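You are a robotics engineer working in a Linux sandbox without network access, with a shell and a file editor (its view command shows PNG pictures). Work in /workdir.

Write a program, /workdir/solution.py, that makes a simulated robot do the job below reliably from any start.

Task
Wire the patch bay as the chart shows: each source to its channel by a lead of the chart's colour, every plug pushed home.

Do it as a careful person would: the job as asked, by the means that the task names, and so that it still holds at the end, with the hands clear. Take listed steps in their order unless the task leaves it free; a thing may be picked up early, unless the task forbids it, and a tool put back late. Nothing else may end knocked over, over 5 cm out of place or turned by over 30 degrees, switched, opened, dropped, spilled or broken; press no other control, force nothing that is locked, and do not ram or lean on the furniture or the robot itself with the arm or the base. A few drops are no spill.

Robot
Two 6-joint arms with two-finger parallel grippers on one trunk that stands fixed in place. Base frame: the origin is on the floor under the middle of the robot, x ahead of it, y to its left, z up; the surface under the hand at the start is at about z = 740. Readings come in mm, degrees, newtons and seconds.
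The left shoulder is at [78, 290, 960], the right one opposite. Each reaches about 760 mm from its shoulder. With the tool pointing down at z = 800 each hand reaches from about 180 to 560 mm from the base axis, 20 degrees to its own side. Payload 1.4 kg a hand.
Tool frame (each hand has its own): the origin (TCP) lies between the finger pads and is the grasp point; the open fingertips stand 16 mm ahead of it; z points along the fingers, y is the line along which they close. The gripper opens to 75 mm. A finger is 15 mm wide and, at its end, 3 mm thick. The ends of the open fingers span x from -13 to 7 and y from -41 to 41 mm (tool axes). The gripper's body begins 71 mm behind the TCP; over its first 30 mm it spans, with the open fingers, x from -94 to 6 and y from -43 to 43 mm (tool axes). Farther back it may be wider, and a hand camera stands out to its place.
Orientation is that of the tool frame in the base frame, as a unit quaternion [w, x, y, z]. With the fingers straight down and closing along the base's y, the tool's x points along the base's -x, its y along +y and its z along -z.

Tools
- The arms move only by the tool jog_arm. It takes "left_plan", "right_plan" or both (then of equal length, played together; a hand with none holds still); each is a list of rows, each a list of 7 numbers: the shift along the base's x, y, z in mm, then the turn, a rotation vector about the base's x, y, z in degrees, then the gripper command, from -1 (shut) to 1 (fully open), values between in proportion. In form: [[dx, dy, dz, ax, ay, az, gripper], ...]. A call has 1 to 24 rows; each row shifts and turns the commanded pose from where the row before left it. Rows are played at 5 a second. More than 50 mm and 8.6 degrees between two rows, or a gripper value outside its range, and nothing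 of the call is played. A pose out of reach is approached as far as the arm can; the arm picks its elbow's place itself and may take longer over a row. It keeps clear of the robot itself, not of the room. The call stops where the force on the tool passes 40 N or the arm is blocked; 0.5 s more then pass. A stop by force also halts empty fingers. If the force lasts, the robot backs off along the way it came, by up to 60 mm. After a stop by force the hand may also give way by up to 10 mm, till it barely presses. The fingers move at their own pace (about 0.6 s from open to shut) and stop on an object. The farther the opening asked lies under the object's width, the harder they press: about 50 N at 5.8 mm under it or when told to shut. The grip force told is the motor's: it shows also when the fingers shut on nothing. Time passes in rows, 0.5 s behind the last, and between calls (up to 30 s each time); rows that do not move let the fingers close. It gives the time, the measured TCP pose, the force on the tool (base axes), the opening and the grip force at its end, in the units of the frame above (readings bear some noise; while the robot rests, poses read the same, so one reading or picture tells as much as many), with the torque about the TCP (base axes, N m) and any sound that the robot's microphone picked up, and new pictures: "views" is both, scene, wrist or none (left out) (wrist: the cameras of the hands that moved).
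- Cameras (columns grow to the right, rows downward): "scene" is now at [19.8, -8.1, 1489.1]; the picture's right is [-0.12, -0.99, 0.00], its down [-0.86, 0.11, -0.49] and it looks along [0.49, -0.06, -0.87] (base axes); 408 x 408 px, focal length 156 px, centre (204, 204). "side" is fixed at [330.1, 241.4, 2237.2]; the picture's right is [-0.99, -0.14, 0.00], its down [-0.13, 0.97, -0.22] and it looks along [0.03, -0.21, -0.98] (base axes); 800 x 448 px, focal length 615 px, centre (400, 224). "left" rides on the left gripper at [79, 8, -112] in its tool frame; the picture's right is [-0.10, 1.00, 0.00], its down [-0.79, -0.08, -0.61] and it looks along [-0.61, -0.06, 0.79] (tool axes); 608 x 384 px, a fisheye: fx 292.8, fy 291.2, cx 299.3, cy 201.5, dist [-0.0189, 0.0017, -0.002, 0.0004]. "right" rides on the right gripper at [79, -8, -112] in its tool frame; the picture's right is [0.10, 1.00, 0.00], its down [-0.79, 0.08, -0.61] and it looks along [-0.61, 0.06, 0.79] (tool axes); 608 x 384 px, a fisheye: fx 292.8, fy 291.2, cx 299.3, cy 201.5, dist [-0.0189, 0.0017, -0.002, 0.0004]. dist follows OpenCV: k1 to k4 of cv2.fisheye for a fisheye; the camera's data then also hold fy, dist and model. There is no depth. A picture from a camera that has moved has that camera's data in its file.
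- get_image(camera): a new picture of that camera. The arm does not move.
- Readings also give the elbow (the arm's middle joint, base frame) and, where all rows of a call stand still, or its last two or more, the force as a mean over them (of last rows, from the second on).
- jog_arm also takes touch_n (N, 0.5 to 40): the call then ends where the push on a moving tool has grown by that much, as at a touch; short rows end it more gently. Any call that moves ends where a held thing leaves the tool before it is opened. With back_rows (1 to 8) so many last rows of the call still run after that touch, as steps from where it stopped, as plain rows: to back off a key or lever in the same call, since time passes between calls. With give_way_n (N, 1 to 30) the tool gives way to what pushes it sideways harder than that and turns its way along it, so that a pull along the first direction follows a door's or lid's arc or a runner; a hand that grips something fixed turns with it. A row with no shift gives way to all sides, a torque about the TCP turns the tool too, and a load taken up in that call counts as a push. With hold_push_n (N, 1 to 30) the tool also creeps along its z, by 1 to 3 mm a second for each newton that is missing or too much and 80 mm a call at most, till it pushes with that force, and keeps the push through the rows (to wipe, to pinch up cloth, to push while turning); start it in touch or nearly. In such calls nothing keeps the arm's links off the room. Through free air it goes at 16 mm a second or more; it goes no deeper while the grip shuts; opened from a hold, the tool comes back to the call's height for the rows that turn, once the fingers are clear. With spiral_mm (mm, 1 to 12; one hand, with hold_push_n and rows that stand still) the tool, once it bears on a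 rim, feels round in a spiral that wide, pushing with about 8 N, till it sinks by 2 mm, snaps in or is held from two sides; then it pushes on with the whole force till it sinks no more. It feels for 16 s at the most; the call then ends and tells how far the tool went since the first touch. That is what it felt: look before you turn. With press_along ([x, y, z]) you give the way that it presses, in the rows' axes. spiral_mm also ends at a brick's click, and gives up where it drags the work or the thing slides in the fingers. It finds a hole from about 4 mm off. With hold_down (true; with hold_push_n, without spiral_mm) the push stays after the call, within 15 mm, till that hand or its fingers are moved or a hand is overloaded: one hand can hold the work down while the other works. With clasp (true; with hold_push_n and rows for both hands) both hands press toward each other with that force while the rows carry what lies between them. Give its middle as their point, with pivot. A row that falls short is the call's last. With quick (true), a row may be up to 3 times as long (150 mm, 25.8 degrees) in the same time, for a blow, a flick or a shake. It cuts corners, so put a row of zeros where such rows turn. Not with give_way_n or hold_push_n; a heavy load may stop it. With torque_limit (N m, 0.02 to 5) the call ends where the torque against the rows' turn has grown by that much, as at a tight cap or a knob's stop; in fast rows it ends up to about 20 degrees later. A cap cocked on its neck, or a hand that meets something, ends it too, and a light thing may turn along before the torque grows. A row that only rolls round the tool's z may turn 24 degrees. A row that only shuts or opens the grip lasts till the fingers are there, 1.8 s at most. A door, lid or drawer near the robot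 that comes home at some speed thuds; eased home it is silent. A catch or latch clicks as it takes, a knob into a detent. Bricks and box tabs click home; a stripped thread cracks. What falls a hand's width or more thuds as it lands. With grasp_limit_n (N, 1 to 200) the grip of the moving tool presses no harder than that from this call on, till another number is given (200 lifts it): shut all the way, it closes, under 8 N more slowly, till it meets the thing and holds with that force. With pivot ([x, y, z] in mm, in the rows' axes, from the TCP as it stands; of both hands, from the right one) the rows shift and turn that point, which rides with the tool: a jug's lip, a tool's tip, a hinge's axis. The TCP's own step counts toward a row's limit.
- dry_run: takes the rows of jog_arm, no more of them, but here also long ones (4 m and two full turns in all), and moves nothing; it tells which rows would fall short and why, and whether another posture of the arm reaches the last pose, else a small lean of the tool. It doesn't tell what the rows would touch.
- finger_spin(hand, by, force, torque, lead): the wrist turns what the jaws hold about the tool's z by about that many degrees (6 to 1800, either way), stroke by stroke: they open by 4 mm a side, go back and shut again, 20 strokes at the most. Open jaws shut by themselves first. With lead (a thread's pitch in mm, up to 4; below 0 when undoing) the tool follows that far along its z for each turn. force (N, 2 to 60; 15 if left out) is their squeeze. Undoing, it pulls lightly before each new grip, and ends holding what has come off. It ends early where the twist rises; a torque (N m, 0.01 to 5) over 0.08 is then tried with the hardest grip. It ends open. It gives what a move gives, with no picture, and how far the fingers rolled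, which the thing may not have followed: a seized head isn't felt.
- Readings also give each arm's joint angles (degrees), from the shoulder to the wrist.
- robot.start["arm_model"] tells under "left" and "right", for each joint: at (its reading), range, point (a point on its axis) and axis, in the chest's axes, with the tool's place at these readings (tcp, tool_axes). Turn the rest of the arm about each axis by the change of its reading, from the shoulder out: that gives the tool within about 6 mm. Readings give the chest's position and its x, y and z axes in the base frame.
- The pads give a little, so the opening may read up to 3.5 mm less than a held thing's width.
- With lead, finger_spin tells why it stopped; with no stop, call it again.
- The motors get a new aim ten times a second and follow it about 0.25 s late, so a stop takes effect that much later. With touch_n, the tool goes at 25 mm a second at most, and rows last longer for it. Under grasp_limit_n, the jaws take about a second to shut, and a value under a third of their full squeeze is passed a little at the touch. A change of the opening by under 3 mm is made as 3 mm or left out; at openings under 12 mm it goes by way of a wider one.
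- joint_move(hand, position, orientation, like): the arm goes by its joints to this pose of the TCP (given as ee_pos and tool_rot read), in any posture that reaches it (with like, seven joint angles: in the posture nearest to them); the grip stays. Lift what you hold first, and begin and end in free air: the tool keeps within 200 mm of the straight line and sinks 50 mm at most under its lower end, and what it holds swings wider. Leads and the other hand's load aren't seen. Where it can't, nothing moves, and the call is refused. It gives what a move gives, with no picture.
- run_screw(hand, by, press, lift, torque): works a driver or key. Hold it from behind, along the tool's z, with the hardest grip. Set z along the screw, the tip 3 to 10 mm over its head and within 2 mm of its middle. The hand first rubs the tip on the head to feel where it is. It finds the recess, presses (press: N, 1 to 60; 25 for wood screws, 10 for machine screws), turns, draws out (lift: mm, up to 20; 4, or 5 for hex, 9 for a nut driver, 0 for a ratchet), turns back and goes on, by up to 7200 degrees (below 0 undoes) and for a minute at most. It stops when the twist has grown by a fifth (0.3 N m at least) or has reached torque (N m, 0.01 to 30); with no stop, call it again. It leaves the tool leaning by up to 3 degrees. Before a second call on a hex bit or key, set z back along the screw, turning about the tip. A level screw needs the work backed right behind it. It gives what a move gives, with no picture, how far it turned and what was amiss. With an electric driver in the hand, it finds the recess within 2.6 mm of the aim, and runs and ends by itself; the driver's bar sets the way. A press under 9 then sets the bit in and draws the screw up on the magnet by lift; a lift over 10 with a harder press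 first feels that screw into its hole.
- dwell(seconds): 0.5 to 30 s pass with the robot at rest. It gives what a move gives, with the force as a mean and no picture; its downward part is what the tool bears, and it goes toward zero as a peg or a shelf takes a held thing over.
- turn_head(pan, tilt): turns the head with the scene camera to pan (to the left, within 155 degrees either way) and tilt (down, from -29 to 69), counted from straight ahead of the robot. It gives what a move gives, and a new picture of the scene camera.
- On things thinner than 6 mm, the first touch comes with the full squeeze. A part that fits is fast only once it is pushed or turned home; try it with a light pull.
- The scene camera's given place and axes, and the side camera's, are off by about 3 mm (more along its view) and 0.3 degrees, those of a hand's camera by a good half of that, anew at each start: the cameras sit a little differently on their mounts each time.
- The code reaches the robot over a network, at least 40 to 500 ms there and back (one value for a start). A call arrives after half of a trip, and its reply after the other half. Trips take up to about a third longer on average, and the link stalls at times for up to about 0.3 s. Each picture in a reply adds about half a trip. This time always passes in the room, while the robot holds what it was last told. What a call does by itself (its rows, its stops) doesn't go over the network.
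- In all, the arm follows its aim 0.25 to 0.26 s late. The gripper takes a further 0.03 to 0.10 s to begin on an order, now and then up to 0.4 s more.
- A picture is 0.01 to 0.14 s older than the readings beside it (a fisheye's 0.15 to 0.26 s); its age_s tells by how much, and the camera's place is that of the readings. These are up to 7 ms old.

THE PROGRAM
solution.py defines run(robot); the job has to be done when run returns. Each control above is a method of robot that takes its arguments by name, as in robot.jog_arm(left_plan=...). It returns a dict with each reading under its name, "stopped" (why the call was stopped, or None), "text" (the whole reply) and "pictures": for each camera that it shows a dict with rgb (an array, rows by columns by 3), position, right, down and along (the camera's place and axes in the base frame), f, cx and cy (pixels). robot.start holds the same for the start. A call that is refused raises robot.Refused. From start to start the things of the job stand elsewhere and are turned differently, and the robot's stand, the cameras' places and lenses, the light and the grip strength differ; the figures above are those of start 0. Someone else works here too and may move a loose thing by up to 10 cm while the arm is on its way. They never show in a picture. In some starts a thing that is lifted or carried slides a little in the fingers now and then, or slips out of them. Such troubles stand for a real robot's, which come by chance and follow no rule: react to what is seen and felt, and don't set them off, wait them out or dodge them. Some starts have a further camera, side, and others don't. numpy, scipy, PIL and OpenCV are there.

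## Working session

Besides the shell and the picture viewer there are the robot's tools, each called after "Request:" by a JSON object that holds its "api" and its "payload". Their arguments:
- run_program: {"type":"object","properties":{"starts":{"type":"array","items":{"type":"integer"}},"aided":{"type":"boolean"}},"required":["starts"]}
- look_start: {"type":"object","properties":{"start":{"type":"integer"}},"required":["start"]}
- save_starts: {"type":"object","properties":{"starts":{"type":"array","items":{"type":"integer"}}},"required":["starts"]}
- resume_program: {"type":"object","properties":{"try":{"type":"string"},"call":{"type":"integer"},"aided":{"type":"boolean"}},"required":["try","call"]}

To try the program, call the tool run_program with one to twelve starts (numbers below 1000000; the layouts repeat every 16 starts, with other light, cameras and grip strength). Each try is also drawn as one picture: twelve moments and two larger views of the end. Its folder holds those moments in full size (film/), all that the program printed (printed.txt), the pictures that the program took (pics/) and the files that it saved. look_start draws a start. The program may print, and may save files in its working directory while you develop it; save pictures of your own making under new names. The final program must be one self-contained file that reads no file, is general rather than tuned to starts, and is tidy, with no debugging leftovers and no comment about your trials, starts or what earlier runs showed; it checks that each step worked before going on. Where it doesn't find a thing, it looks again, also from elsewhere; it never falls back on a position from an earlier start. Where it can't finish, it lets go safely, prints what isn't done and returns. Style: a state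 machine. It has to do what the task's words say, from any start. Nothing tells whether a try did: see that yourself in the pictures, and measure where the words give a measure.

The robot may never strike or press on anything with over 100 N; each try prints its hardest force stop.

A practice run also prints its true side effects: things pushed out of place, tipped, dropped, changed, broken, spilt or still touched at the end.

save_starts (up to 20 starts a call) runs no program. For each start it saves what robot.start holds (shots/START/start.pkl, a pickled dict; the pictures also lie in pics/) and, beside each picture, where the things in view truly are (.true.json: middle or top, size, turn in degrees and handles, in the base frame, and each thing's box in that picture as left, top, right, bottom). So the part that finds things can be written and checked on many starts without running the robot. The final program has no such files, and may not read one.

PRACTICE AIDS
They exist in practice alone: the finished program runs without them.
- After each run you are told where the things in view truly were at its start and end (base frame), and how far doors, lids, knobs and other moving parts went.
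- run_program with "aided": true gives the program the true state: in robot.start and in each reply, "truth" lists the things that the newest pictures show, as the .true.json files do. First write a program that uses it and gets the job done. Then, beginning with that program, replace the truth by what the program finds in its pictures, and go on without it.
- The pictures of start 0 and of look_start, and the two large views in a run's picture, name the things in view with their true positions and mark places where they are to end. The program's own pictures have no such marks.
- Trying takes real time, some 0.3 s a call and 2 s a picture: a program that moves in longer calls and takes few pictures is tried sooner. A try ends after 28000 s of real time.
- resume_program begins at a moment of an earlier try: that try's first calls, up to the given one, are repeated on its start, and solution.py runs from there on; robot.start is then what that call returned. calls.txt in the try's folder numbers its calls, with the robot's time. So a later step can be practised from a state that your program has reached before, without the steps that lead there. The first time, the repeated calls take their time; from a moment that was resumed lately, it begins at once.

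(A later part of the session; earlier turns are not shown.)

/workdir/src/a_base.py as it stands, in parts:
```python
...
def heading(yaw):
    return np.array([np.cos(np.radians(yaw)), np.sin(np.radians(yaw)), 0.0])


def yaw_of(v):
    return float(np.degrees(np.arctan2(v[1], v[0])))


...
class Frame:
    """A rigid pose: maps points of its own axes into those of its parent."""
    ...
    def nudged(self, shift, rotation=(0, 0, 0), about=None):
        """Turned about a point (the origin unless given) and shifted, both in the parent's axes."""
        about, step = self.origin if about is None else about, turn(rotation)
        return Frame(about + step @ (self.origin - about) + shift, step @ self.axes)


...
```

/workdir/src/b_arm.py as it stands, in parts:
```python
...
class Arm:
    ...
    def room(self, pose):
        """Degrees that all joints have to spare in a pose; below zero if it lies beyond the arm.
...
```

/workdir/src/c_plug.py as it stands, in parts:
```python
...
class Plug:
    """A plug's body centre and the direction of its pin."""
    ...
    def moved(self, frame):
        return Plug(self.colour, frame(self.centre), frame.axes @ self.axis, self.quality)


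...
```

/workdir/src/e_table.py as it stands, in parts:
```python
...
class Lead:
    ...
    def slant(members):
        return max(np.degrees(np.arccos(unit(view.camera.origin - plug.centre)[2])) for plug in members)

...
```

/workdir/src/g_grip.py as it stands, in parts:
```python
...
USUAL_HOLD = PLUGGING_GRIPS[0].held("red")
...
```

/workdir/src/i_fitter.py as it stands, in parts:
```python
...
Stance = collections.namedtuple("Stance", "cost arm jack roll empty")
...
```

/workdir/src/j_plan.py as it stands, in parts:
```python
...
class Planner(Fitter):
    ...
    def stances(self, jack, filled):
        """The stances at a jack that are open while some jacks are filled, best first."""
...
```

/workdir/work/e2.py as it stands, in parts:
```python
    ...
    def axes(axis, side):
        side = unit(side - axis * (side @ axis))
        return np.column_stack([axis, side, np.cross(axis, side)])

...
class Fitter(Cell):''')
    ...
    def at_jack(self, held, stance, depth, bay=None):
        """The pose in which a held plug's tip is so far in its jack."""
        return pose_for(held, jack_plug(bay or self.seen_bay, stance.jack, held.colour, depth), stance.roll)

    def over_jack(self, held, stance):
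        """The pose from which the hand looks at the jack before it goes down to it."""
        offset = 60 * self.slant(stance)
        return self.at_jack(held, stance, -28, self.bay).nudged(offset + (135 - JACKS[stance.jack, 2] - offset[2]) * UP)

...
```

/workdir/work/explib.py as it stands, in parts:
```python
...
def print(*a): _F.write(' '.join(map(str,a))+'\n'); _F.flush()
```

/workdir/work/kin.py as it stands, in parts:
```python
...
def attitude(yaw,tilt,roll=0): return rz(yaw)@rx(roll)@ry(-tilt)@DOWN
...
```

```bash
cd /workdir && ls runs | tail -16; grep -n "MOVE\|DEPTH\|TIP 12\|PRINT" runs/023_start321/out.txt | awk '/L4/{f=1} f' | head -70 | cut -c1-220
```

```text
020_start7
021_start7
022_start161
022_start162
022_start164
022_start165
022_start166
022_start168
022_start169
022_start170
022_start172
022_start173
022_start174
022_start175
023_start321
023_start332
703:[457 1228s] MOVE L4l-47 left red  from (-85,187,-95) grip (42.0, 0, 0) cost 0.0 land (-90,244,62) cpu 0.6
727:[475 1275s] TIP 12 [-5.9 -3.7  4.9] held [-2.1  0.5 -0.9] pitch 0.9 yaw 0.1 q 0.79 dir [-2.8  2.5] bay [ 462.7 -101.   795.1] -1.0
729:[476 1278s] TIP 12 [-8.8 -3.4 -1.9] held [-3.9  0.5 -0.4] pitch 0.6 yaw -0.1 q 0.82 dir [-2.3 -0.9] bay [464.9 -99.2 795.4] -0.4
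731:[477 1281s] TIP 12 [-5.9  2.9 -0.3] held [-2.5  0.5 -0.7] pitch 1.1 yaw -0.1 q 0.82 dir [ 0.  -0.2] bay [465.3 -99.1 796.4] -0.3
733:[478 1284s] TIP 12 [-3.7 -1.5  2.8] held [-2.4  0.5 -0.8] pitch 0.9 yaw 0.1 q 0.83 dir [-0.4 -0.9] bay [466.  -99.2 796.7] -0.2
735:[479 1288s] TIP 12 [-3.3  0.   3.3] held [-2.6  0.5 -0.7] pitch 0.9 yaw 0.0 q 0.80 dir [-0.3  0.6] bay [466.2 -99.  796.6] -0.1
738:[481 1291s] TIP 12 [10.5 -0.4  0. ] held [-2.5  0.4 -0.8] pitch 0.8 yaw -0.1 q 0.83 dir [-2.1 -0.3] bay [463.5 -98.  791.1] -0.4
744:[485 1304s] TIP 12 [15.5 -0.6  0.2] held [-3.   0.4 -0.4] pitch 0.1 yaw -0.2 q 0.85 dir [-4.  -0.8] bay [467.8 -96.8 791.7] 0.2
746:[486 1309s] TIP 12 [17.2 -0.7  0. ] held [-2.7  0.4 -0.6] pitch 0.9 yaw -0.1 q 0.83 dir [-3.5 -0.5] bay [470.  -95.7 791.9] 0.7
748:[487 1313s] TIP 12 [20.7 -0.4  0.3] held [-2.8  0.4 -0.6] pitch 0.9 yaw -0.2 q 0.86 dir [-1.7 -0.2] bay [472.8 -94.4 792.2] 0.4
750:[488 1318s] TIP 12 [21.8 -0.2  0.3] held [-2.7  0.4 -0.6] pitch 0.7 yaw -0.1 q 0.85 dir [-1.1 -0.2] bay [474.9 -93.3 792.1] -0.2
752:[489 1322s] TIP 12 [22.2 -0.3  0.2] held [-2.7  0.4 -0.6] pitch 0.5 yaw -0.2 q 0.83 dir [-1.  -0.2] bay [476.2 -92.6 792.2] -0.5
754:[490 1327s] TIP 12 [22.1 -0.2  0.5] held [-3.4  0.4 -0.5] pitch 0.4 yaw -0.3 q 0.83 dir [-1.2  0.5] bay [477.1 -92.4 792.2] -0.9
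756:[491 1331s] TIP 12 [22.8 -0.   0.7] held [-3.6  0.4 -0.4] pitch 0.4 yaw -0.2 q 0.84 dir [-0.5  1.2] bay [478.2 -92.  792.2] -1.1
758:[492 1336s] TIP 12 [22.8 -0.   0.7] held [-3.8  0.4 -0.3] pitch 0.3 yaw -0.2 q 0.85 dir [-0.6  1.3] bay [478.4 -92.  792. ] -1.1
767:[499 1350s] DEPTH 12 23.69265839384383
773:[503 1360s] TIP 12 [24.7  0.   0.2] held [ 1.9  0.4 -1.9] pitch 1.0 yaw 0.1 q 0.83 dir [2.  0.8] bay [466.8 -96.1 791.9] -4.0
779:[507 1374s] TIP 12 [26.3 -0.1  0.3] held [ 2.2  0.5 -1.9] pitch 1.5 yaw 0.1 q 0.82 dir [0.2 1.3] bay [474.  -94.1 792.1] -1.8
781:[508 1378s] TIP 12 [27.3 -0.1  0.3] held [ 1.8  0.5 -1.8] pitch 1.3 yaw 0.0 q 0.82 dir [0.1 1.6] bay [477.8 -92.4 791.9] -1.4
783:[509 1383s] TIP 12 [28.3 -0.1  0.4] held [ 2.1  0.5 -1.9] pitch 1.3 yaw 0.0 q 0.82 dir [0.5 2.3] bay [478.8 -91.9 792. ] -1.3
785:[510 1387s] TIP 12 [28.7 -0.2  0.5] held [ 1.6  0.4 -1.9] pitch 0.9 yaw -0.0 q 0.82 dir [0.4 2.4] bay [480.1 -91.2 792.1] -1.8
794:[517 1402s] DEPTH 12 27.712918401777074
800:[521 1412s] TIP 12 [28.4  0.3  0.4] held [ 1.2  0.4 -3.2] pitch 1.5 yaw 0.1 q 0.84 dir [2.8 1.4] bay [469.1 -95.4 792.5] -4.5
806:[525 1425s] TIP 12 [28.3  0.3  0.4] held [ 0.8  0.5 -3. ] pitch 1.2 yaw 0.2 q 0.85 dir [2.1 1.9] bay [476.9 -93.2 792. ] -2.4
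808:[526 1430s] TIP 12 [28.8  0.2  0.6] held [ 1.   0.4 -3.2] pitch 1.3 yaw -0.1 q 0.82 dir [2.1 2.6] bay [481.1 -91.3 792.1] -2.6
817:[533 1444s] DEPTH 12 28.092555765914824
824:[534 1449s] MOVE U2r+0 right red  from (-107,217,82) grip (42.0, 0, 0) cost 0.0  cpu 0.0
868:[565 1524s] PRINT SEAT: the left arm: the arm would meet the other arm
875:[570 1530s] PRINT RECOVER: the left arm: the arm would meet the other arm
882:[575 1536s] PRINT RECOVER: the left arm: the arm would meet the other arm
889:[580 1543s] PRINT RECOVER: the left arm: the arm would meet the other arm
896:[585 1549s] PRINT RECOVER: the left arm: the arm would meet the other arm
903:[590 1556s] PRINT RECOVER: the left arm: the arm would meet the other arm
910:[595 1562s] PRINT RECOVER: the left arm: the arm would meet the other arm
917:[600 1569s] PRINT RECOVER: the left arm: the arm would meet the other arm
924:[605 1575s] PRINT RECOVER: the left arm: the arm would meet the other arm
931:[610 1582s] PRINT RECOVER: the left arm: the arm would meet the other arm
938:[615 1588s] PRINT RECOVER: the left arm: the arm would meet the other arm
945:[620 1595s] PRINT RECOVER: the left arm: the arm would meet the other arm
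956:[628 1611s] DEPTH 1 30.0949169143189
958:[628 1611s] MOVE L3r+0 right blue  from (17,-305,106) grip (42.0, 0, -30) cost 2.3 land (-120,193,60) cpu 0.4
1019:[671 1726s] DEPTH 11 31.191821915311607
1027:[673 1736s] MOVE U5r+0 right blue  from (-110,192,69) grip (42.0, 0, 0) cost 0.0  cpu 0.0
1079:[710 1824s] DEPTH 4 29.632981916801725
1081:[710 1824s] MOVE U3r+0 right red  from (172,-285,76) grip (42.0, -7, -10) cost 0.6 land (-120,193,60) cpu 0.3
1127:[743 1913s] DEPTH 2 30.50488964174798
1135:[745 1922s] MOVE L1l+0 left red  from (-115,213,70) grip (42.0, 0, -20) cost 0.6  cpu 0.0
1162:[765 1964s] PRINT ENTER: the red plug doesn't show between the fingers
1169:[769 1971s] PRINT ENTER: the red plug doesn't show between the fingers
1188:[780 1992s] MOVE L1l-22 left red  from (-77,229,36) grip (42.0, 0, 0) cost 0.0  cpu 0.0
1242:[816 2081s] PRINT CHECK: the bay's front doesn't show
1250:[821 2091s] DEPTH 9 30.713819714637623
1252:[821 2091s] MOVE L2l-47 right red SHIFT from (-158,-213,120) grip (5, 0, -10.0) cost 16.9 land (-90,332,62) cpu 2.1
1290:[850 2163s] MOVE L2l-47 left red  from (-138,186,34) grip (42.0, 0, 10) cost 4.0 land (-90,332,62) cpu 0.1
1372:[903 2306s] DEPTH 10 32.41294991468078
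1379:[904 2313s] MOVE U1l+0 left red  from (-94,194,73) grip (42.0, 0, -10) cost 2.9  cpu 0.1
1424:[934 2390s] DEPTH 0 31.162488573750068
1428:[935 2393s] DEPTH 3 30.870325598312093
1429:[935 2393s] DEPTH 12 26.28794435122046
1430:[935 2393s] DEPTH 1 30.210924881270955
1431:[935 2393s] DEPTH 11 30.596833253421494
1432:[935 2393s] DEPTH 2 30.40179691063497
1433:[935 2393s] DEPTH 9 30.99523774724878
1434:[935 2393s] DEPTH 10 30.776067247808044
1435:[935 2393s] DEPTH 0 30.26638778041547
1438:[937 2403s] DEPTH 5 30.441590088222256
1439:[937 2403s] DEPTH 13 30.418909116750683
1440:[937 2403s] DEPTH 14 28.29855660918338
1441:[937 2403s] DEPTH 3 31.337169625386082
1442:[937 2403s] DEPTH 12 26.25809451148939
```

```bash
cd /workdir && timeout 100 python3 work/t70.py 022 023 | cut -c1-250 | tail -50; cat work/t70.py
```

```text
022_start161 521
022_start162 22222122332222221
022_start164 212251122222129522
022_start165 222322121112232242
022_start166 222223212222512322
022_start168 325222527322122132
022_start169 222212321322222342
022_start170 12221122222252222
022_start172 1122123
022_start173 22312125222222323
022_start174 22213323222122221
022_start175 132322322213233221
023_start321 922322234192221343
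023_start332 111222221211223212
Ll+0 25 mean extra 0.10 jam 2 D [29.3 30.  30.5 31.  31.2]
Ll-22 1 mean extra 1.00 jam 0 D [30.7 30.7 30.7 30.7 30.7]
Ll-47 20 mean extra 1.20 jam 6 D [29.3 31.4 31.8 32.2 32.8]
Lr+0 44 mean extra 0.55 jam 4 D [29.6 30.  30.3 30.5 31.2]
Lr+22 1 mean extra 1.00 jam 0 D [30.4 30.4 30.4 30.4 30.4]
Lr+47 14 mean extra 0.29 jam 2 D [27.7 28.4 29.2 29.3 29.8]
Lr-47 4 mean extra 0.00 jam 0 D [27.8 28.5 29.4 29.9 30.4]
Ul+0 28 mean extra -0.11 jam 0 D [29.2 30.2 30.6 31.3 31.6]
Ul-22 3 mean extra -0.33 jam 0 D [29.8 30.2 30.8 31.1 31.3]
Ul-47 2 mean extra 0.50 jam 0 D [32.2 32.2 32.2 32.2 32.2]
Ur+0 77 mean extra 0.26 jam 4 D [29.  29.8 30.2 30.6 31.2]
Ur+22 2 mean extra 0.00 jam 0 D [29.7 29.8 29.9 30.  30.1]
Ur+47 1 mean extra 0.00 jam 0 D [29.3 29.3 29.3 29.3 29.3]
022_start161 41 L8r+0 blue [20 24 26 28 29 29] dir [ 0.4 -0.3] x 0.4 -0.9 27.9
022_start164 157 L5l-47 yellow [23 26 28 28] dir [ 0.9 -0.1] x -4.5 -4.6 26.6
022_start164 635 L8r+0 blue [17 19 20 21 21 22 23 24] dir [-0.1 -1.9] x -5.5 -8.3 22.7
022_start164 684 U6r+0 blue [19 21 21 26 30 31] dir [-0.3 -1.2] x -3.1 -7.8 30.3
022_start166 440 L7r+47 yellow [20 23 24 27 29 32 30] dir [-1.8 -1.3] x -6.4 -7.5 29.3
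022_start168 95 L4r+47 red [19 26 28 29] dir [-1.   1.5] x -2.5 -1.3 27.8
022_start168 265 U8r+0 yellow [18 28 29 29] dir [-0.5 -1.8] x 9.2 9.7 30.5
022_start168 368 U9r+0 yellow [20 21 22 23 26 27 31 30] dir [-0.6 -1.2] x 1.1 -0.6 30.2
022_start170 464 L1l-47 red [18 23 26 28 32 34] dir [-1.4  0.9] x 2.5 2.3 30.0
022_start173 309 L1l+0 red [21 27 27 29 31 35] dir [-1.8 -0.2] x 6.3 5.9 28.0
023_start321 44 L8r+0 blue [18 21 20 22 22 23 25 27] dir [-0.6 -1.9] x 3.5 1.5 25.7
023_start321 481 L4l-47 red [16 17 21 22 22 22 23 23] dir [-3.1 -0.5] x -3.0 -3.8 23.7
import re,glob,sys,numpy as np,collections
rows=[]
for f in sorted(sum([glob.glob('runs/%s_*/out.txt'%r) for r in sys.argv[1:]],[])):
    st=None; cur=None
    for l in open(f):
        m=re.match(r'\[(\d+) (\d+)s\] (\S+) ?(.*)',l)
        if not m: continue
        c,t,k,r=m.groups()
        if k=='MOVE': mv=r.split()[0]; col=r.split()[2]; first=True
        if k=='STATE':
            st=r
            if r=='seat_state': cur=dict(run=f[5:-8],call=int(c),mv=mv,col=col,first=first,d=[],dir=[],x=[],D=None); rows.append(cur); first=False
        if k=='TIP' and st=='seat_state':
            v=re.findall(r'\[(.*?)\]',r); cur['d'].append(float(v[0].split()[0])); cur['dir'].append([float(x) for x in v[2].split()]); cur['x'].append(float(v[1].split()[0]))
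        if k=='DEPTH' and st=='check_state' and cur and cur['D'] is None and 'None' not in r: cur['D']=float(r.split()[1])
def n(r):
    return next((i+1 for i,d in enumerate(r['d']) if d>29),len(r['d'])+1)
by=collections.defaultdict(list)
for r in rows:
    if r['first'] and r['d']: by[r['run']].append(r)
st=collections.defaultdict(list); Ds=collections.defaultdict(list)
for run,rs in by.items():
    base=np.percentile([n(r) for r in rs],30)
    print(run,''.join(str(n(r)) for r in rs))
    for r in rs:
        key=r['mv'][0]+r['mv'][2:]; st[key].append(n(r)-base)
        if r['D'] and r['D']>27: Ds[key].append(r['D'])
for k in sorted(st): print(k,len(st[k]),'mean extra %.2f'%np.mean(st[k]),'jam',sum(x>=2 for x in st[k]),'D',np.round(np.percentile(Ds[k] or [0],[5,25,50,75,95]),1))
for rs in by.values():
  base=np.percentile([n(r) for r in rs],30)
  for r in rs:
    if n(r)-base>=3: print(r['run'],r['call'],r['mv'],r['col'],np.round(r['d']).astype(int),'dir',np.round(np.mean(r['dir'][:3],0),1),'x',r['x'][0],r['x'][-1],r['D'] and round(r['D'],1))
```

```bash
cd /workdir && cat > work/t71.py <<'E'
import re,glob,sys,numpy as np,collections
S=collections.defaultdict(list)
for f in sorted(sum([glob.glob('runs/%s_*/out.txt'%r) for r in sys.argv[1:]],[])):
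    st=None; views=[]; done=False
    for l in open(f):
        m=re.match(r'\[(\d+) (\d+)s\] +(\S+) ?(.*)',l)
        if not m: continue
        c,t,k,r=m.groups()
        if k=='STATE':
            if st=='inspect_state': break
            st=r
        if st=='inspect_state':
            if k in 'lr' and 'PIC' in r:
                ang=re.findall(r'\[(.*?)\]',r)[1].split(); views.append((k,float(ang[2]),{}))
            if k=='DEPTH': j,d=r.split(); views[-1][2][int(j)]=None if d=='None' else float(d)
    if len(views)!=5: continue
    print(f[5:-8],[(v[0],round(v[1])) for v in views])
    med={j:np.median([v[2][j] for v in views if v[2].get(j)] or [np.nan]) for j in range(18)}
    for i,(h,roll,v) in enumerate(views):
        for j,d in v.items():
            if med[j]>29: S['UL'[j//9],h,j%9-2*i].append(d)
for k in sorted(S):
    d=[x for x in S[k] if x is not None]
    print(k,len(S[k]),'none',len(S[k])-len(d),np.round(np.percentile(d or [0],[0,10,50,90,100]),1))
E
timeout 100 python3 work/t71.py 019 020 021 022 023; sed -n 110,135p src/j_plan.py
```

```text
019_start0 [('l', -2), ('r', -1), ('r', 0), ('r', 0), ('r', 0)]
020_start0 [('l', -1), ('r', 0), ('r', 0), ('r', 0), ('r', 0)]
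020_start11 [('l', 1), ('r', 0), ('r', 0), ('r', 0), ('r', 1)]
020_start7 [('l', 22), ('r', 0), ('r', -2), ('r', -2), ('r', -1)]
022_start162 [('l', 1), ('r', 0), ('r', 0), ('r', 0), ('r', 0)]
022_start164 [('l', -3), ('r', 0), ('r', 0), ('r', 0), ('r', 0)]
022_start165 [('l', 0), ('r', 1), ('r', 0), ('r', 0), ('r', 0)]
022_start166 [('r', 0), ('r', 0), ('r', 0), ('r', 0), ('r', 0)]
022_start168 [('l', 0), ('r', 1), ('r', 0), ('r', 0), ('r', 0)]
022_start169 [('l', -2), ('r', 0), ('r', 0), ('r', 1), ('r', 1)]
022_start173 [('l', 1), ('r', 0), ('r', 0), ('r', 0), ('r', 0)]
022_start174 [('l', 0), ('r', 0), ('r', -1), ('r', 0), ('r', 0)]
022_start175 [('l', 0), ('r', -1), ('r', -2), ('r', -2), ('r', -1)]
023_start321 [('l', 0), ('r', 0), ('r', -1), ('r', 0), ('r', 0)]
023_start332 [('l', 0), ('r', 0), ('r', 0), ('r', 0), ('r', 0)]
('L', 'l', 0) 14 none 0 [28.9 30.2 30.7 31.6 32.1]
('L', 'l', 1) 14 none 0 [29.1 29.9 30.5 30.9 31.6]
('L', 'l', 2) 14 none 0 [29.8 29.9 30.5 30.7 30.8]
('L', 'l', 3) 13 none 0 [29.8 30.  30.2 30.5 30.8]
('L', 'r', -3) 40 none 1 [28.7 29.  29.7 30.2 32.1]
('L', 'r', -2) 55 none 0 [22.  29.3 29.8 30.2 30.9]
('L', 'r', -1) 53 none 0 [28.  29.  29.9 30.9 31.7]
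('L', 'r', 0) 55 none 3 [25.5 29.  29.6 30.3 31. ]
('L', 'r', 1) 39 none 0 [24.2 29.1 30.1 30.6 32. ]
('L', 'r', 2) 40 none 0 [28.9 29.8 30.2 30.7 31.1]
('L', 'r', 3) 25 none 0 [29.5 30.1 30.5 30.9 31.4]
('U', 'l', 0) 11 none 0 [29.2 30.  30.6 30.8 30.9]
('U', 'l', 1) 12 none 0 [29.7 30.  30.3 31.2 31.3]
('U', 'l', 2) 13 none 0 [30.1 30.2 30.4 30.9 31.1]
('U', 'l', 3) 14 none 0 [30.1 30.2 30.5 30.8 30.9]
('U', 'r', -3) 42 none 0 [29.1 29.5 29.7 30.1 30.3]
('U', 'r', -2) 45 none 0 [28.4 29.  29.5 30.4 30.8]
('U', 'r', -1) 55 none 0 [27.6 28.4 29.1 29.9 30.3]
('U', 'r', 0) 48 none 0 [27.7 28.4 29.2 29.9 31.1]
('U', 'r', 1) 43 none 0 [29.2 29.6 30.2 30.9 31.4]
('U', 'r', 2) 35 none 0 [30.  30.2 30.7 31.1 31.7]
('U', 'r', 3) 28 none 0 [30.  30.1 30.4 30.5 30.6]
            tried = (self.try_stance(arm, jack, *roll) for arm in self.arms for roll in self.ROLLS)
            self.known_stances[key] = list(filter(None, tried))
        return sorted((stance._replace(cost=stance.cost + 1.5 * self.failed_stances[stance[1:]])
                       for stance in self.known_stances[key] if stance.empty.isdisjoint(filled)), key=lambda stance: stance.cost)

    def surroundings(self, plug):
        """Points of the other plugs and the cords round a plug."""
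        parts = [NOWHERE]
        for lead in self.leads + self.loops:
            parts.append(lead.cord[np.linalg.norm(lead.cord - plug.boot, axis=1) > 25] if plug in lead.plugs else lead.cord)
            parts += [np.linspace(other.boot, other.tip, 12) + side * np.cross(UP, other.axis)
                      for other in lead.plugs if other is not plug for side in (-5, 5)]
        points = np.vstack(parts)
        return points[np.linalg.norm((points - plug.centre)[:, :2], axis=1) < 70]

    def best_hold(self, arm, plug, grips, around=NOWHERE):
        """The best of some grips for a plug on the table."""
        best = NO_HOLD
        for grip in grips:
            if grip.cost >= best.cost:
                break
            pose = grip.on(plug)
            room = arm.room(pose)
            if room < 2 or arm.room(self.hover(pose)) < 0 or self.hand_clearance(pose) < 6:
                continue
            cost = grip.cost + max(1 - room / 10, 0) + 2 * np.clip(1 - finger_clearance(plug, grip, around) / 6, 0, 1.5)
```

```bash
cd /workdir && awk -F'[[ ]' '$2>=553 && $2<=572' runs/023_start321/out.txt | cut -c1-330; ls runs/023_start321/film | head -20
```

```text
[553 1492s]   r enter_state/enter [429.6  46.3 829.4] [-5.  41.3 -0.2] lag [-0.4  1.2 -1.5  1.1 -0.3 -0.8] F [-4.6, -4.5, 0.4] w 12.4   
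[554 1494s]   r enter_state/enter/press [435.7  45.  827. ] [-4.4 40.   0. ] lag [-1.5  0.6 -2.  -2.8  4.2 -0.5] F [-7.83, -3.89, -0.59] w 12.4 PIC  
[554 1494s] TIP 1 [14.   0.3 -0.3] held [-5.9  1.6 -1.2] pitch 0.8 yaw -0.3 q 0.85 dir [ 0.2 -0.4] bay [466.2 -88.1 792.4] -4.8
[554 1494s] STATE seat_state
[555 1500s]   l seat/hold_bay/move/follow [518.5  92.7 897.4] [-91.1  40.2   0.5] lag [-0.1  1.9 -2.5  0.6  0.5 -0.1] F [-6.4, 1.3, 0.4] w 0.0   
[556 1501s]   l seat/hold_bay/move/follow [515.6 101.1 858.5] [-91.8  40.2  -0.1] lag [-0.7  2.4 -0.1 -1.3 -0.3 -1.7] F [-1.4, -1.2, 4.5] w 0.0   
[557 1503s]   l seat_state/seat/hold_bay/press [515.  100.8 851.1] [-93.7  40.3   0.7] lag [ 0.6  9.9  5.   4.5 11.9  0.3] F [-2.7, 2.2, 29.7] w 0.0   
[558 1507s]   r seat_state/seat/press [447.9  42.9 825.7] [-5.5 40.2 -0.5] lag [ -4.   -1.   -1.3 -12.7  10.   -0.7] F [-12.77, 5.12, 2.2] w 12.4 PIC  
[558 1507s] TIP 1 [22.9  0.4 -0.1] held [-6.2  1.6 -1.1] pitch 1.0 yaw -0.2 q 0.86 dir [-0.3 -0. ] bay [467.7 -90.2 791.7] -5.5
[559 1512s]   r seat_state/seat/press [459.2  41.2 825.5] [-6.  40.8 -0.9] lag [ -5.5  -1.2  -2.5 -16.   13.3  -0.5] F [-15.64, 6.72, 0.49] w 12.4 PIC  
[559 1512s] TIP 1 [32.6  0.4 -0.2] held [-6.5  1.7 -1.1] pitch 1.0 yaw -0.1 q 0.86 dir [-0.5  0.7] bay [468.4 -91.2 792. ] -5.9
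[560 1516s]   r seat_state/seat/press [460.4  40.3 825.7] [-5.8 39.9 -2.4] lag [ -6.6  -0.9  -2.5 -19.2  14.2  -0.6] F [-20.88, 8.17, 5.24] w 12.4 PIC  
[560 1516s] TIP 1 [32.9  0.7 -0.4] held [-6.1  1.7 -1.2] pitch 1.6 yaw 0.0 q 0.87 dir [0.5 0. ] bay [469.1 -92.  792.1] -6.1
[561 1518s]   r seat_state/seat/let_go_bay/relax [456.3  44.7 826.9] [-2.4 39.6 -3.5] lag [-0.6  0.2 -0.4  0.1  0.8  0.5] F [-3.7, 1.0, 3.5] w 12.4   
[562 1519s]   r seat_state/seat/let_go_bay/relax [457.1  44.9 827.6] [-3.5 40.  -2.8] lag [-0.1  0.1 -0.2  0.1  0.1  0. ] F [-0.7, 2.7, 2.8] w 12.4   
[563 1521s]   l seat_state/seat/let_go_bay/relax [518.8  96.3 860.7] [-91.9  41.4   0.7] lag [ 0.   0.7  0.6  0.7  0.9 -0.2] F [1.6, 0.8, 5.8] w 0.0   
[564 1522s]   l seat_state/seat/let_go_bay/relax [517.5  97.6 859.2] [-92.6  41.1   0.7] lag [ 0.  -0.   0.1 -0.   0.2  0. ] F [2.6, 0.4, 2.8] w 0.0   
[565 1524s]   l seat/let_go_bay/move/follow [506.2 112.4 899.8] [-88.6  39.6  -0.4] lag [-0.5 -1.  -0.6  0.2  0.5  0.4] F [6.3, -1.7, -0.3] w 0.0   ['left hand out of reach, approached as far as the arm can: row 4 (row 4: the arm would meet the other arm; short by 10.0 mm and 4.0 degrees)']
[565 1524s] PRINT SEAT: the left arm: the arm would meet the other arm
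[565 1524s] STATE recover_state
[566 1525s]   r recover_state/let_go_bay/relax [456.7  43.7 827.4] [-3.6 40.  -3. ] lag [-0.  0. -0. -0. -0. -0.] F [-0.8, 1.4, 2.6] w 12.4   
[567 1526s]   r recover_state/let_go_bay/relax [456.7  43.8 827.3] [-3.6 40.  -3. ] lag [-0. -0.  0. -0. -0. -0.] F [-2.0, 0.3, 1.6] w 12.4   
[568 1528s]   l recover_state/let_go_bay/relax [504.  112.7 895.5] [-86.4  38.8  -1.9] lag [-0.3  0.  -0.9  0.8 -0.1 -0.3] F [3.4, -0.9, -0.1] w 0.0   
[569 1529s]   l recover_state/let_go_bay/relax [504.2 112.1 894.3] [-86.   39.3  -1.9] lag [-0.   0.1 -0.7  1.   0.1 -0.4] F [3.4, -0.1, 1.2] w 0.0   
[570 1530s]   l recover_state/let_go_bay/move/follow [505.5 111.3 893.6] [-87.9  39.6  -0.9] lag [-0.1 -0.4 -1.3  1.5  0.4  0.3] F [0.5, 0.6, -1.6] w 0.0   ['left hand out of reach, approached as far as the arm can: row 1 (row 1: the arm would meet the other arm; short by 27.0 mm and 3.0 degrees)']
[570 1530s] PRINT RECOVER: the left arm: the arm would meet the other arm
[570 1530s] STATE recover_state
[571 1532s]   r recover_state/let_go_bay/relax [456.8  43.8 827.5] [-3.6 40.  -3. ] lag [0. 0. 0. 0. 0. 0.] F [-0.96, -0.1, 0.69] w 12.4   
[572 1533s]   r recover_state/let_go_bay/relax [456.8  43.8 827.5] [-3.6 40.  -3. ] lag [0. 0. 0. 0. 0. 0.] F [-0.89, -0.24, 0.63] w 12.4   ls: cannot access 'runs/023_start321/film': No such file or directory
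```

```bash
cd /workdir && cat work/dbg.py | head -40; ls work/first*.pkl; cat work/t63.py | head -30
```

```text
import sys,pickle,glob,time,types,zlib,os
src=''.join(open(f).read() for f in sorted(glob.glob('/workdir/src/[a-y]_*.py')))
exec(compile(src,'sol','exec'))
np.set_printoptions(precision=2,suppress=True,linewidth=200)
_m=types.ModuleType('sol'); sys.modules['sol']=_m; _m.__dict__.update(globals())
def _unpack(v,d):
    v.__dict__.update(d); v.rgb=cv2.imdecode(np.frombuffer(d['rgb'],np.uint8),1); v.layers={'clear':cv2.imdecode(np.frombuffer(d['layers']['clear'],np.uint8),0).astype(np.float32)}
View.__setstate__=_unpack
def load(run,calls=None):
    d=run if '/' in run else glob.glob(f'/workdir/runs/{run}*')[0]; f=open(d+'/log.pkl','rb')
    while True:
        try: r=pickle.load(f)
        except Exception: return
        if calls is None or r['call'] in calls: yield r
def state(run,call=10**9): return pickle.loads(zlib.decompress([r['blob'] for r in load(run) if r['kind']=='state' and r['call']<=call][-1]))
def qmat(q): return Rotation.from_quat([q[1],q[2],q[3],q[0]]).as_matrix()
def draw(view,plug,size=50,k=5,label=None):
    uv,n,w=plug_edges(view,plug.centre,plug.axis,14); c=np.round(view.project(plug.centre)).astype(int)
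    big=cv2.copyMakeBorder(view.rgb,200,200,200,200,0); c=np.clip(c,-100,[700,480])
    im=cv2.resize(big[200+c[1]-size:200+c[1]+size,200+c[0]-size:200+c[0]+size],None,fx=k,fy=k,interpolation=cv2.INTER_CUBIC)
    im=(255*(im/255.)**0.7).astype(np.uint8)
    pin,_=outline(view.camera.origin,plug.centre,plug.axis,(17,47),(3.2,3.2),6)
    for p,ww in list(zip(uv,w))+[(p,-1) for p in view.project(pin)]:
        if ww: cv2.circle(im,tuple(np.round((p-c+size+0.5)*k-0.5).astype(int).tolist()),1,(0,255,0) if ww>0 else (255,0,255),-1)
    im=im[::-1,::-1].copy()
    if label: cv2.putText(im,label,(3,14),0,0.5,(0,255,255),1)
    return im
def upright_pic(view,label='',k=1.0):
    im=cv2.resize(view.rgb[::-1,::-1],None,fx=k,fy=k,interpolation=cv2.INTER_AREA if k<1 else cv2.INTER_CUBIC); cv2.putText(im,str(label),(3,16),0,0.55,(0,255,255),2); return im
def sheet(ims,cols,name='/workdir/work/m.png'):
    ims=list(ims)
    while len(ims)%cols: ims.append(np.zeros_like(ims[0]))
    cv2.imwrite(name,np.vstack([np.hstack(ims[i:i+cols]) for i in range(0,len(ims),cols)])[...,::-1])
work/first0.pkl
work/first1.pkl
work/first10.pkl
work/first11.pkl
work/first12.pkl
work/first13.pkl
work/first14.pkl
work/first15.pkl
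work/first2.pkl
work/first3.pkl
work/first4.pkl
work/first5.pkl
work/first6.pkl
work/first7.pkl
work/first8.pkl
work/first9.pkl
exec(open('/workdir/work/dbg.py').read())
RUNS={0:'020_start0',1:'022_start161',2:'022_start162',3:'020_start3',4:'022_start164',5:'022_start165',6:'022_start166',7:'020_start7',8:'022_start168',9:'022_start169',10:'022_start170',11:'020_start11',12:'022_start172',13:'022_start173',14:'022_start174',15:'022_start175'}
def mk(s):
    f=f'/workdir/work/first{s}.pkl'
    if not os.path.exists(f):
        for r in load(RUNS[s]):
            if r['kind']=='state' and r['call']>5:
                o=pickle.loads(zlib.decompress(r['blob']))
                if o.table is not None: open(f,'wb').write(r['blob']); break
    c=pickle.loads(zlib.decompress(open(f,'rb').read())); c.known_stances={}; return c
def jn(j): return 'UL'[j//9]+str(j%9+1)
def sn(s): return jn(s.jack)+s.arm.hand[0]+('%+d'%s.roll if s.roll else '')
def plot(c,lab):
    im=np.full((230,540,3),235,np.uint8); P=lambda p:np.round(c.bay.inverse(p)[...,[1,0]]*-0.5+[280,110]).astype(np.int32)
    cv2.fillPoly(im,[P(c.bay([(0,214,0),(110,214,0),(110,-214,0),(0,-214,0)]))],(120,120,120))
    h=c.table.points[c.table.vertices]; cv2.polylines(im,[P(np.c_[h,0*h[:,0]])],True,(180,180,180))
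    for l in c.leads+c.loops:
        col=dict(red=(220,0,0),blue=(0,60,255),yellow=(200,160,0))[l.colour]; cv2.polylines(im,[P(l.cord)],False,col,1,cv2.LINE_AA)
        for p in l.plugs: cv2.line(im,P(p.centre-17*p.axis).tolist(),P(p.centre+17*p.axis).tolist(),col,5); cv2.line(im,P(p.centre).tolist(),P(p.tip).tolist(),(0,0,0),1)
    cv2.putText(im,lab,(150,20),0,0.5,(0,0,0),1); return im
def dist(a,bs): return min([cdist(a[:,:2],b[:,:2]).min(initial=999) for b in bs]+[999])
def simulate(s,ims,each=False):
  c=mk(s); out=[]; t=time.time(); first=plot(c,'layout %d bay %d,%d,%d'%(s,*c.bay.origin[:2],yaw_of(c.bay.axes[:,0]))); total=None
  for n in range(25):
    half=[l for l in c.leads if l.jack is not None]
    if not half and not c.wires_with(0): break
    m=c.second_move(half[0]) if half else c.first_move()
    total=total or m.cost
    if m.lead is None: out.append('NOMOVE'); break
    j=m.stance.jack; loc='?'
```

```bash
cd /workdir && cat > work/t72.py <<'E'
exec(open('/workdir/work/dbg.py').read())
BEHIND=Plug("red",[39.0,0,-2.0],heading(0)).moved(Frame(np.zeros(3),attitude(0,42)).inverse)
for s in (0,1,4,7,8,10,12):
    c=pickle.loads(zlib.decompress(open(f'/workdir/work/first{s}.pkl','rb').read())); c.known_stances={}
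    print('layout',s,c.bay.origin,round(yaw_of(c.bay.axes[:,0])))
    for arm in c.arms:
        p=c.over_jack(USUAL_HOLD,Stance(0,arm,4,0,()))
        print(' ',arm.hand[0],[int(arm.room(p.nudged(c.bay.axes@[-10,y,15]))) for y in range(-308,309,44)])
    out=[]
    for j in range(18):
        for st in c.stances(j,()):
            ps=[c.at_jack(BEHIND,st,d,c.bay) for d in (18,33)]; ps.append(ps[0].nudged(55*c.slant(st)))
            r=min(map(st.arm.room,ps))
            if r<1: out.append('%d%s%+d:%d'%(j,st.arm.hand[0],st.roll,r))
    print('  behind short:',out)
E
timeout 300 python3 work/t72.py; ls runs/023_start321 runs/023_start332; ls start0/pics
```

```text
layout 0 [469.93 -89.04 740.  ] -3
  r [22, 20, 20, 21, 24, 29, 36, 39, 40, 41, 42, 41, 21, -90, -90]
  l [-90, -90, -90, -90, -90, 13, 35, 39, 40, 41, 42, 41, 35, 30, 27]
  behind short: []
layout 1 [454.53 -94.52 740.  ] -2
  r [21, 18, 17, 18, 21, 25, 30, 31, 31, 32, 33, 33, 32, 4, -90]
  l [-90, -90, -90, -90, -90, 8, 30, 31, 31, 32, 33, 33, 32, 26, 23]
  behind short: []
layout 4 [ 488.42 -136.92  740.  ] 0
  r [34, 30, 26, 25, 25, 28, 31, 37, 44, 48, 48, 48, 46, 28, -2]
  l [-90, -90, -90, -90, -90, -90, -90, 24, 43, 48, 48, 48, 45, 38, 32]
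  behind short: []
layout 7 [465.11 -22.51 740.  ] -4
  r [17, 18, 20, 25, 31, 34, 35, 36, 38, 39, 33, 7, -90, -90, -90]
  l [-90, -90, -90, -2, 28, 34, 35, 36, 38, 39, 36, 31, 27, 25, 24]
  behind short: []
layout 8 [455.95 -75.3  740.  ] 2
  r [24, 21, 19, 20, 22, 27, 32, 32, 31, 30, 29, 29, 28, 4, -90]
  l [-90, -90, -90, -90, -90, 10, 32, 32, 31, 30, 29, 29, 28, 24, 20]
  behind short: []
layout 10 [507.69  -5.08 740.  ] 4
  r [33, 33, 34, 36, 40, 46, 53, 52, 50, 48, 33, 9, -90, -90, -90]
  l [-90, -90, -90, -90, 5, 32, 45, 46, 48, 50, 42, 35, 30, 27, 25]
  behind short: []
layout 12 [451.98 -28.16 740.  ] -7
  r [12, 14, 17, 20, 23, 25, 28, 30, 33, 36, 30, 0, -90, -90, -90]
  l [-90, -90, -90, 13, 23, 25, 28, 30, 33, 36, 34, 30, 26, 25, 25]
  behind short: []
runs/023_start321:
calls.txt
film.png
out.txt
printed.txt
solution.py

runs/023_start332:
calls.txt
film.png
out.txt
printed.txt
solution.py
000_left.json
000_left.png
000_right.json
000_right.png
000_scene.json
000_scene.png
000_side.json
000_side.png
```

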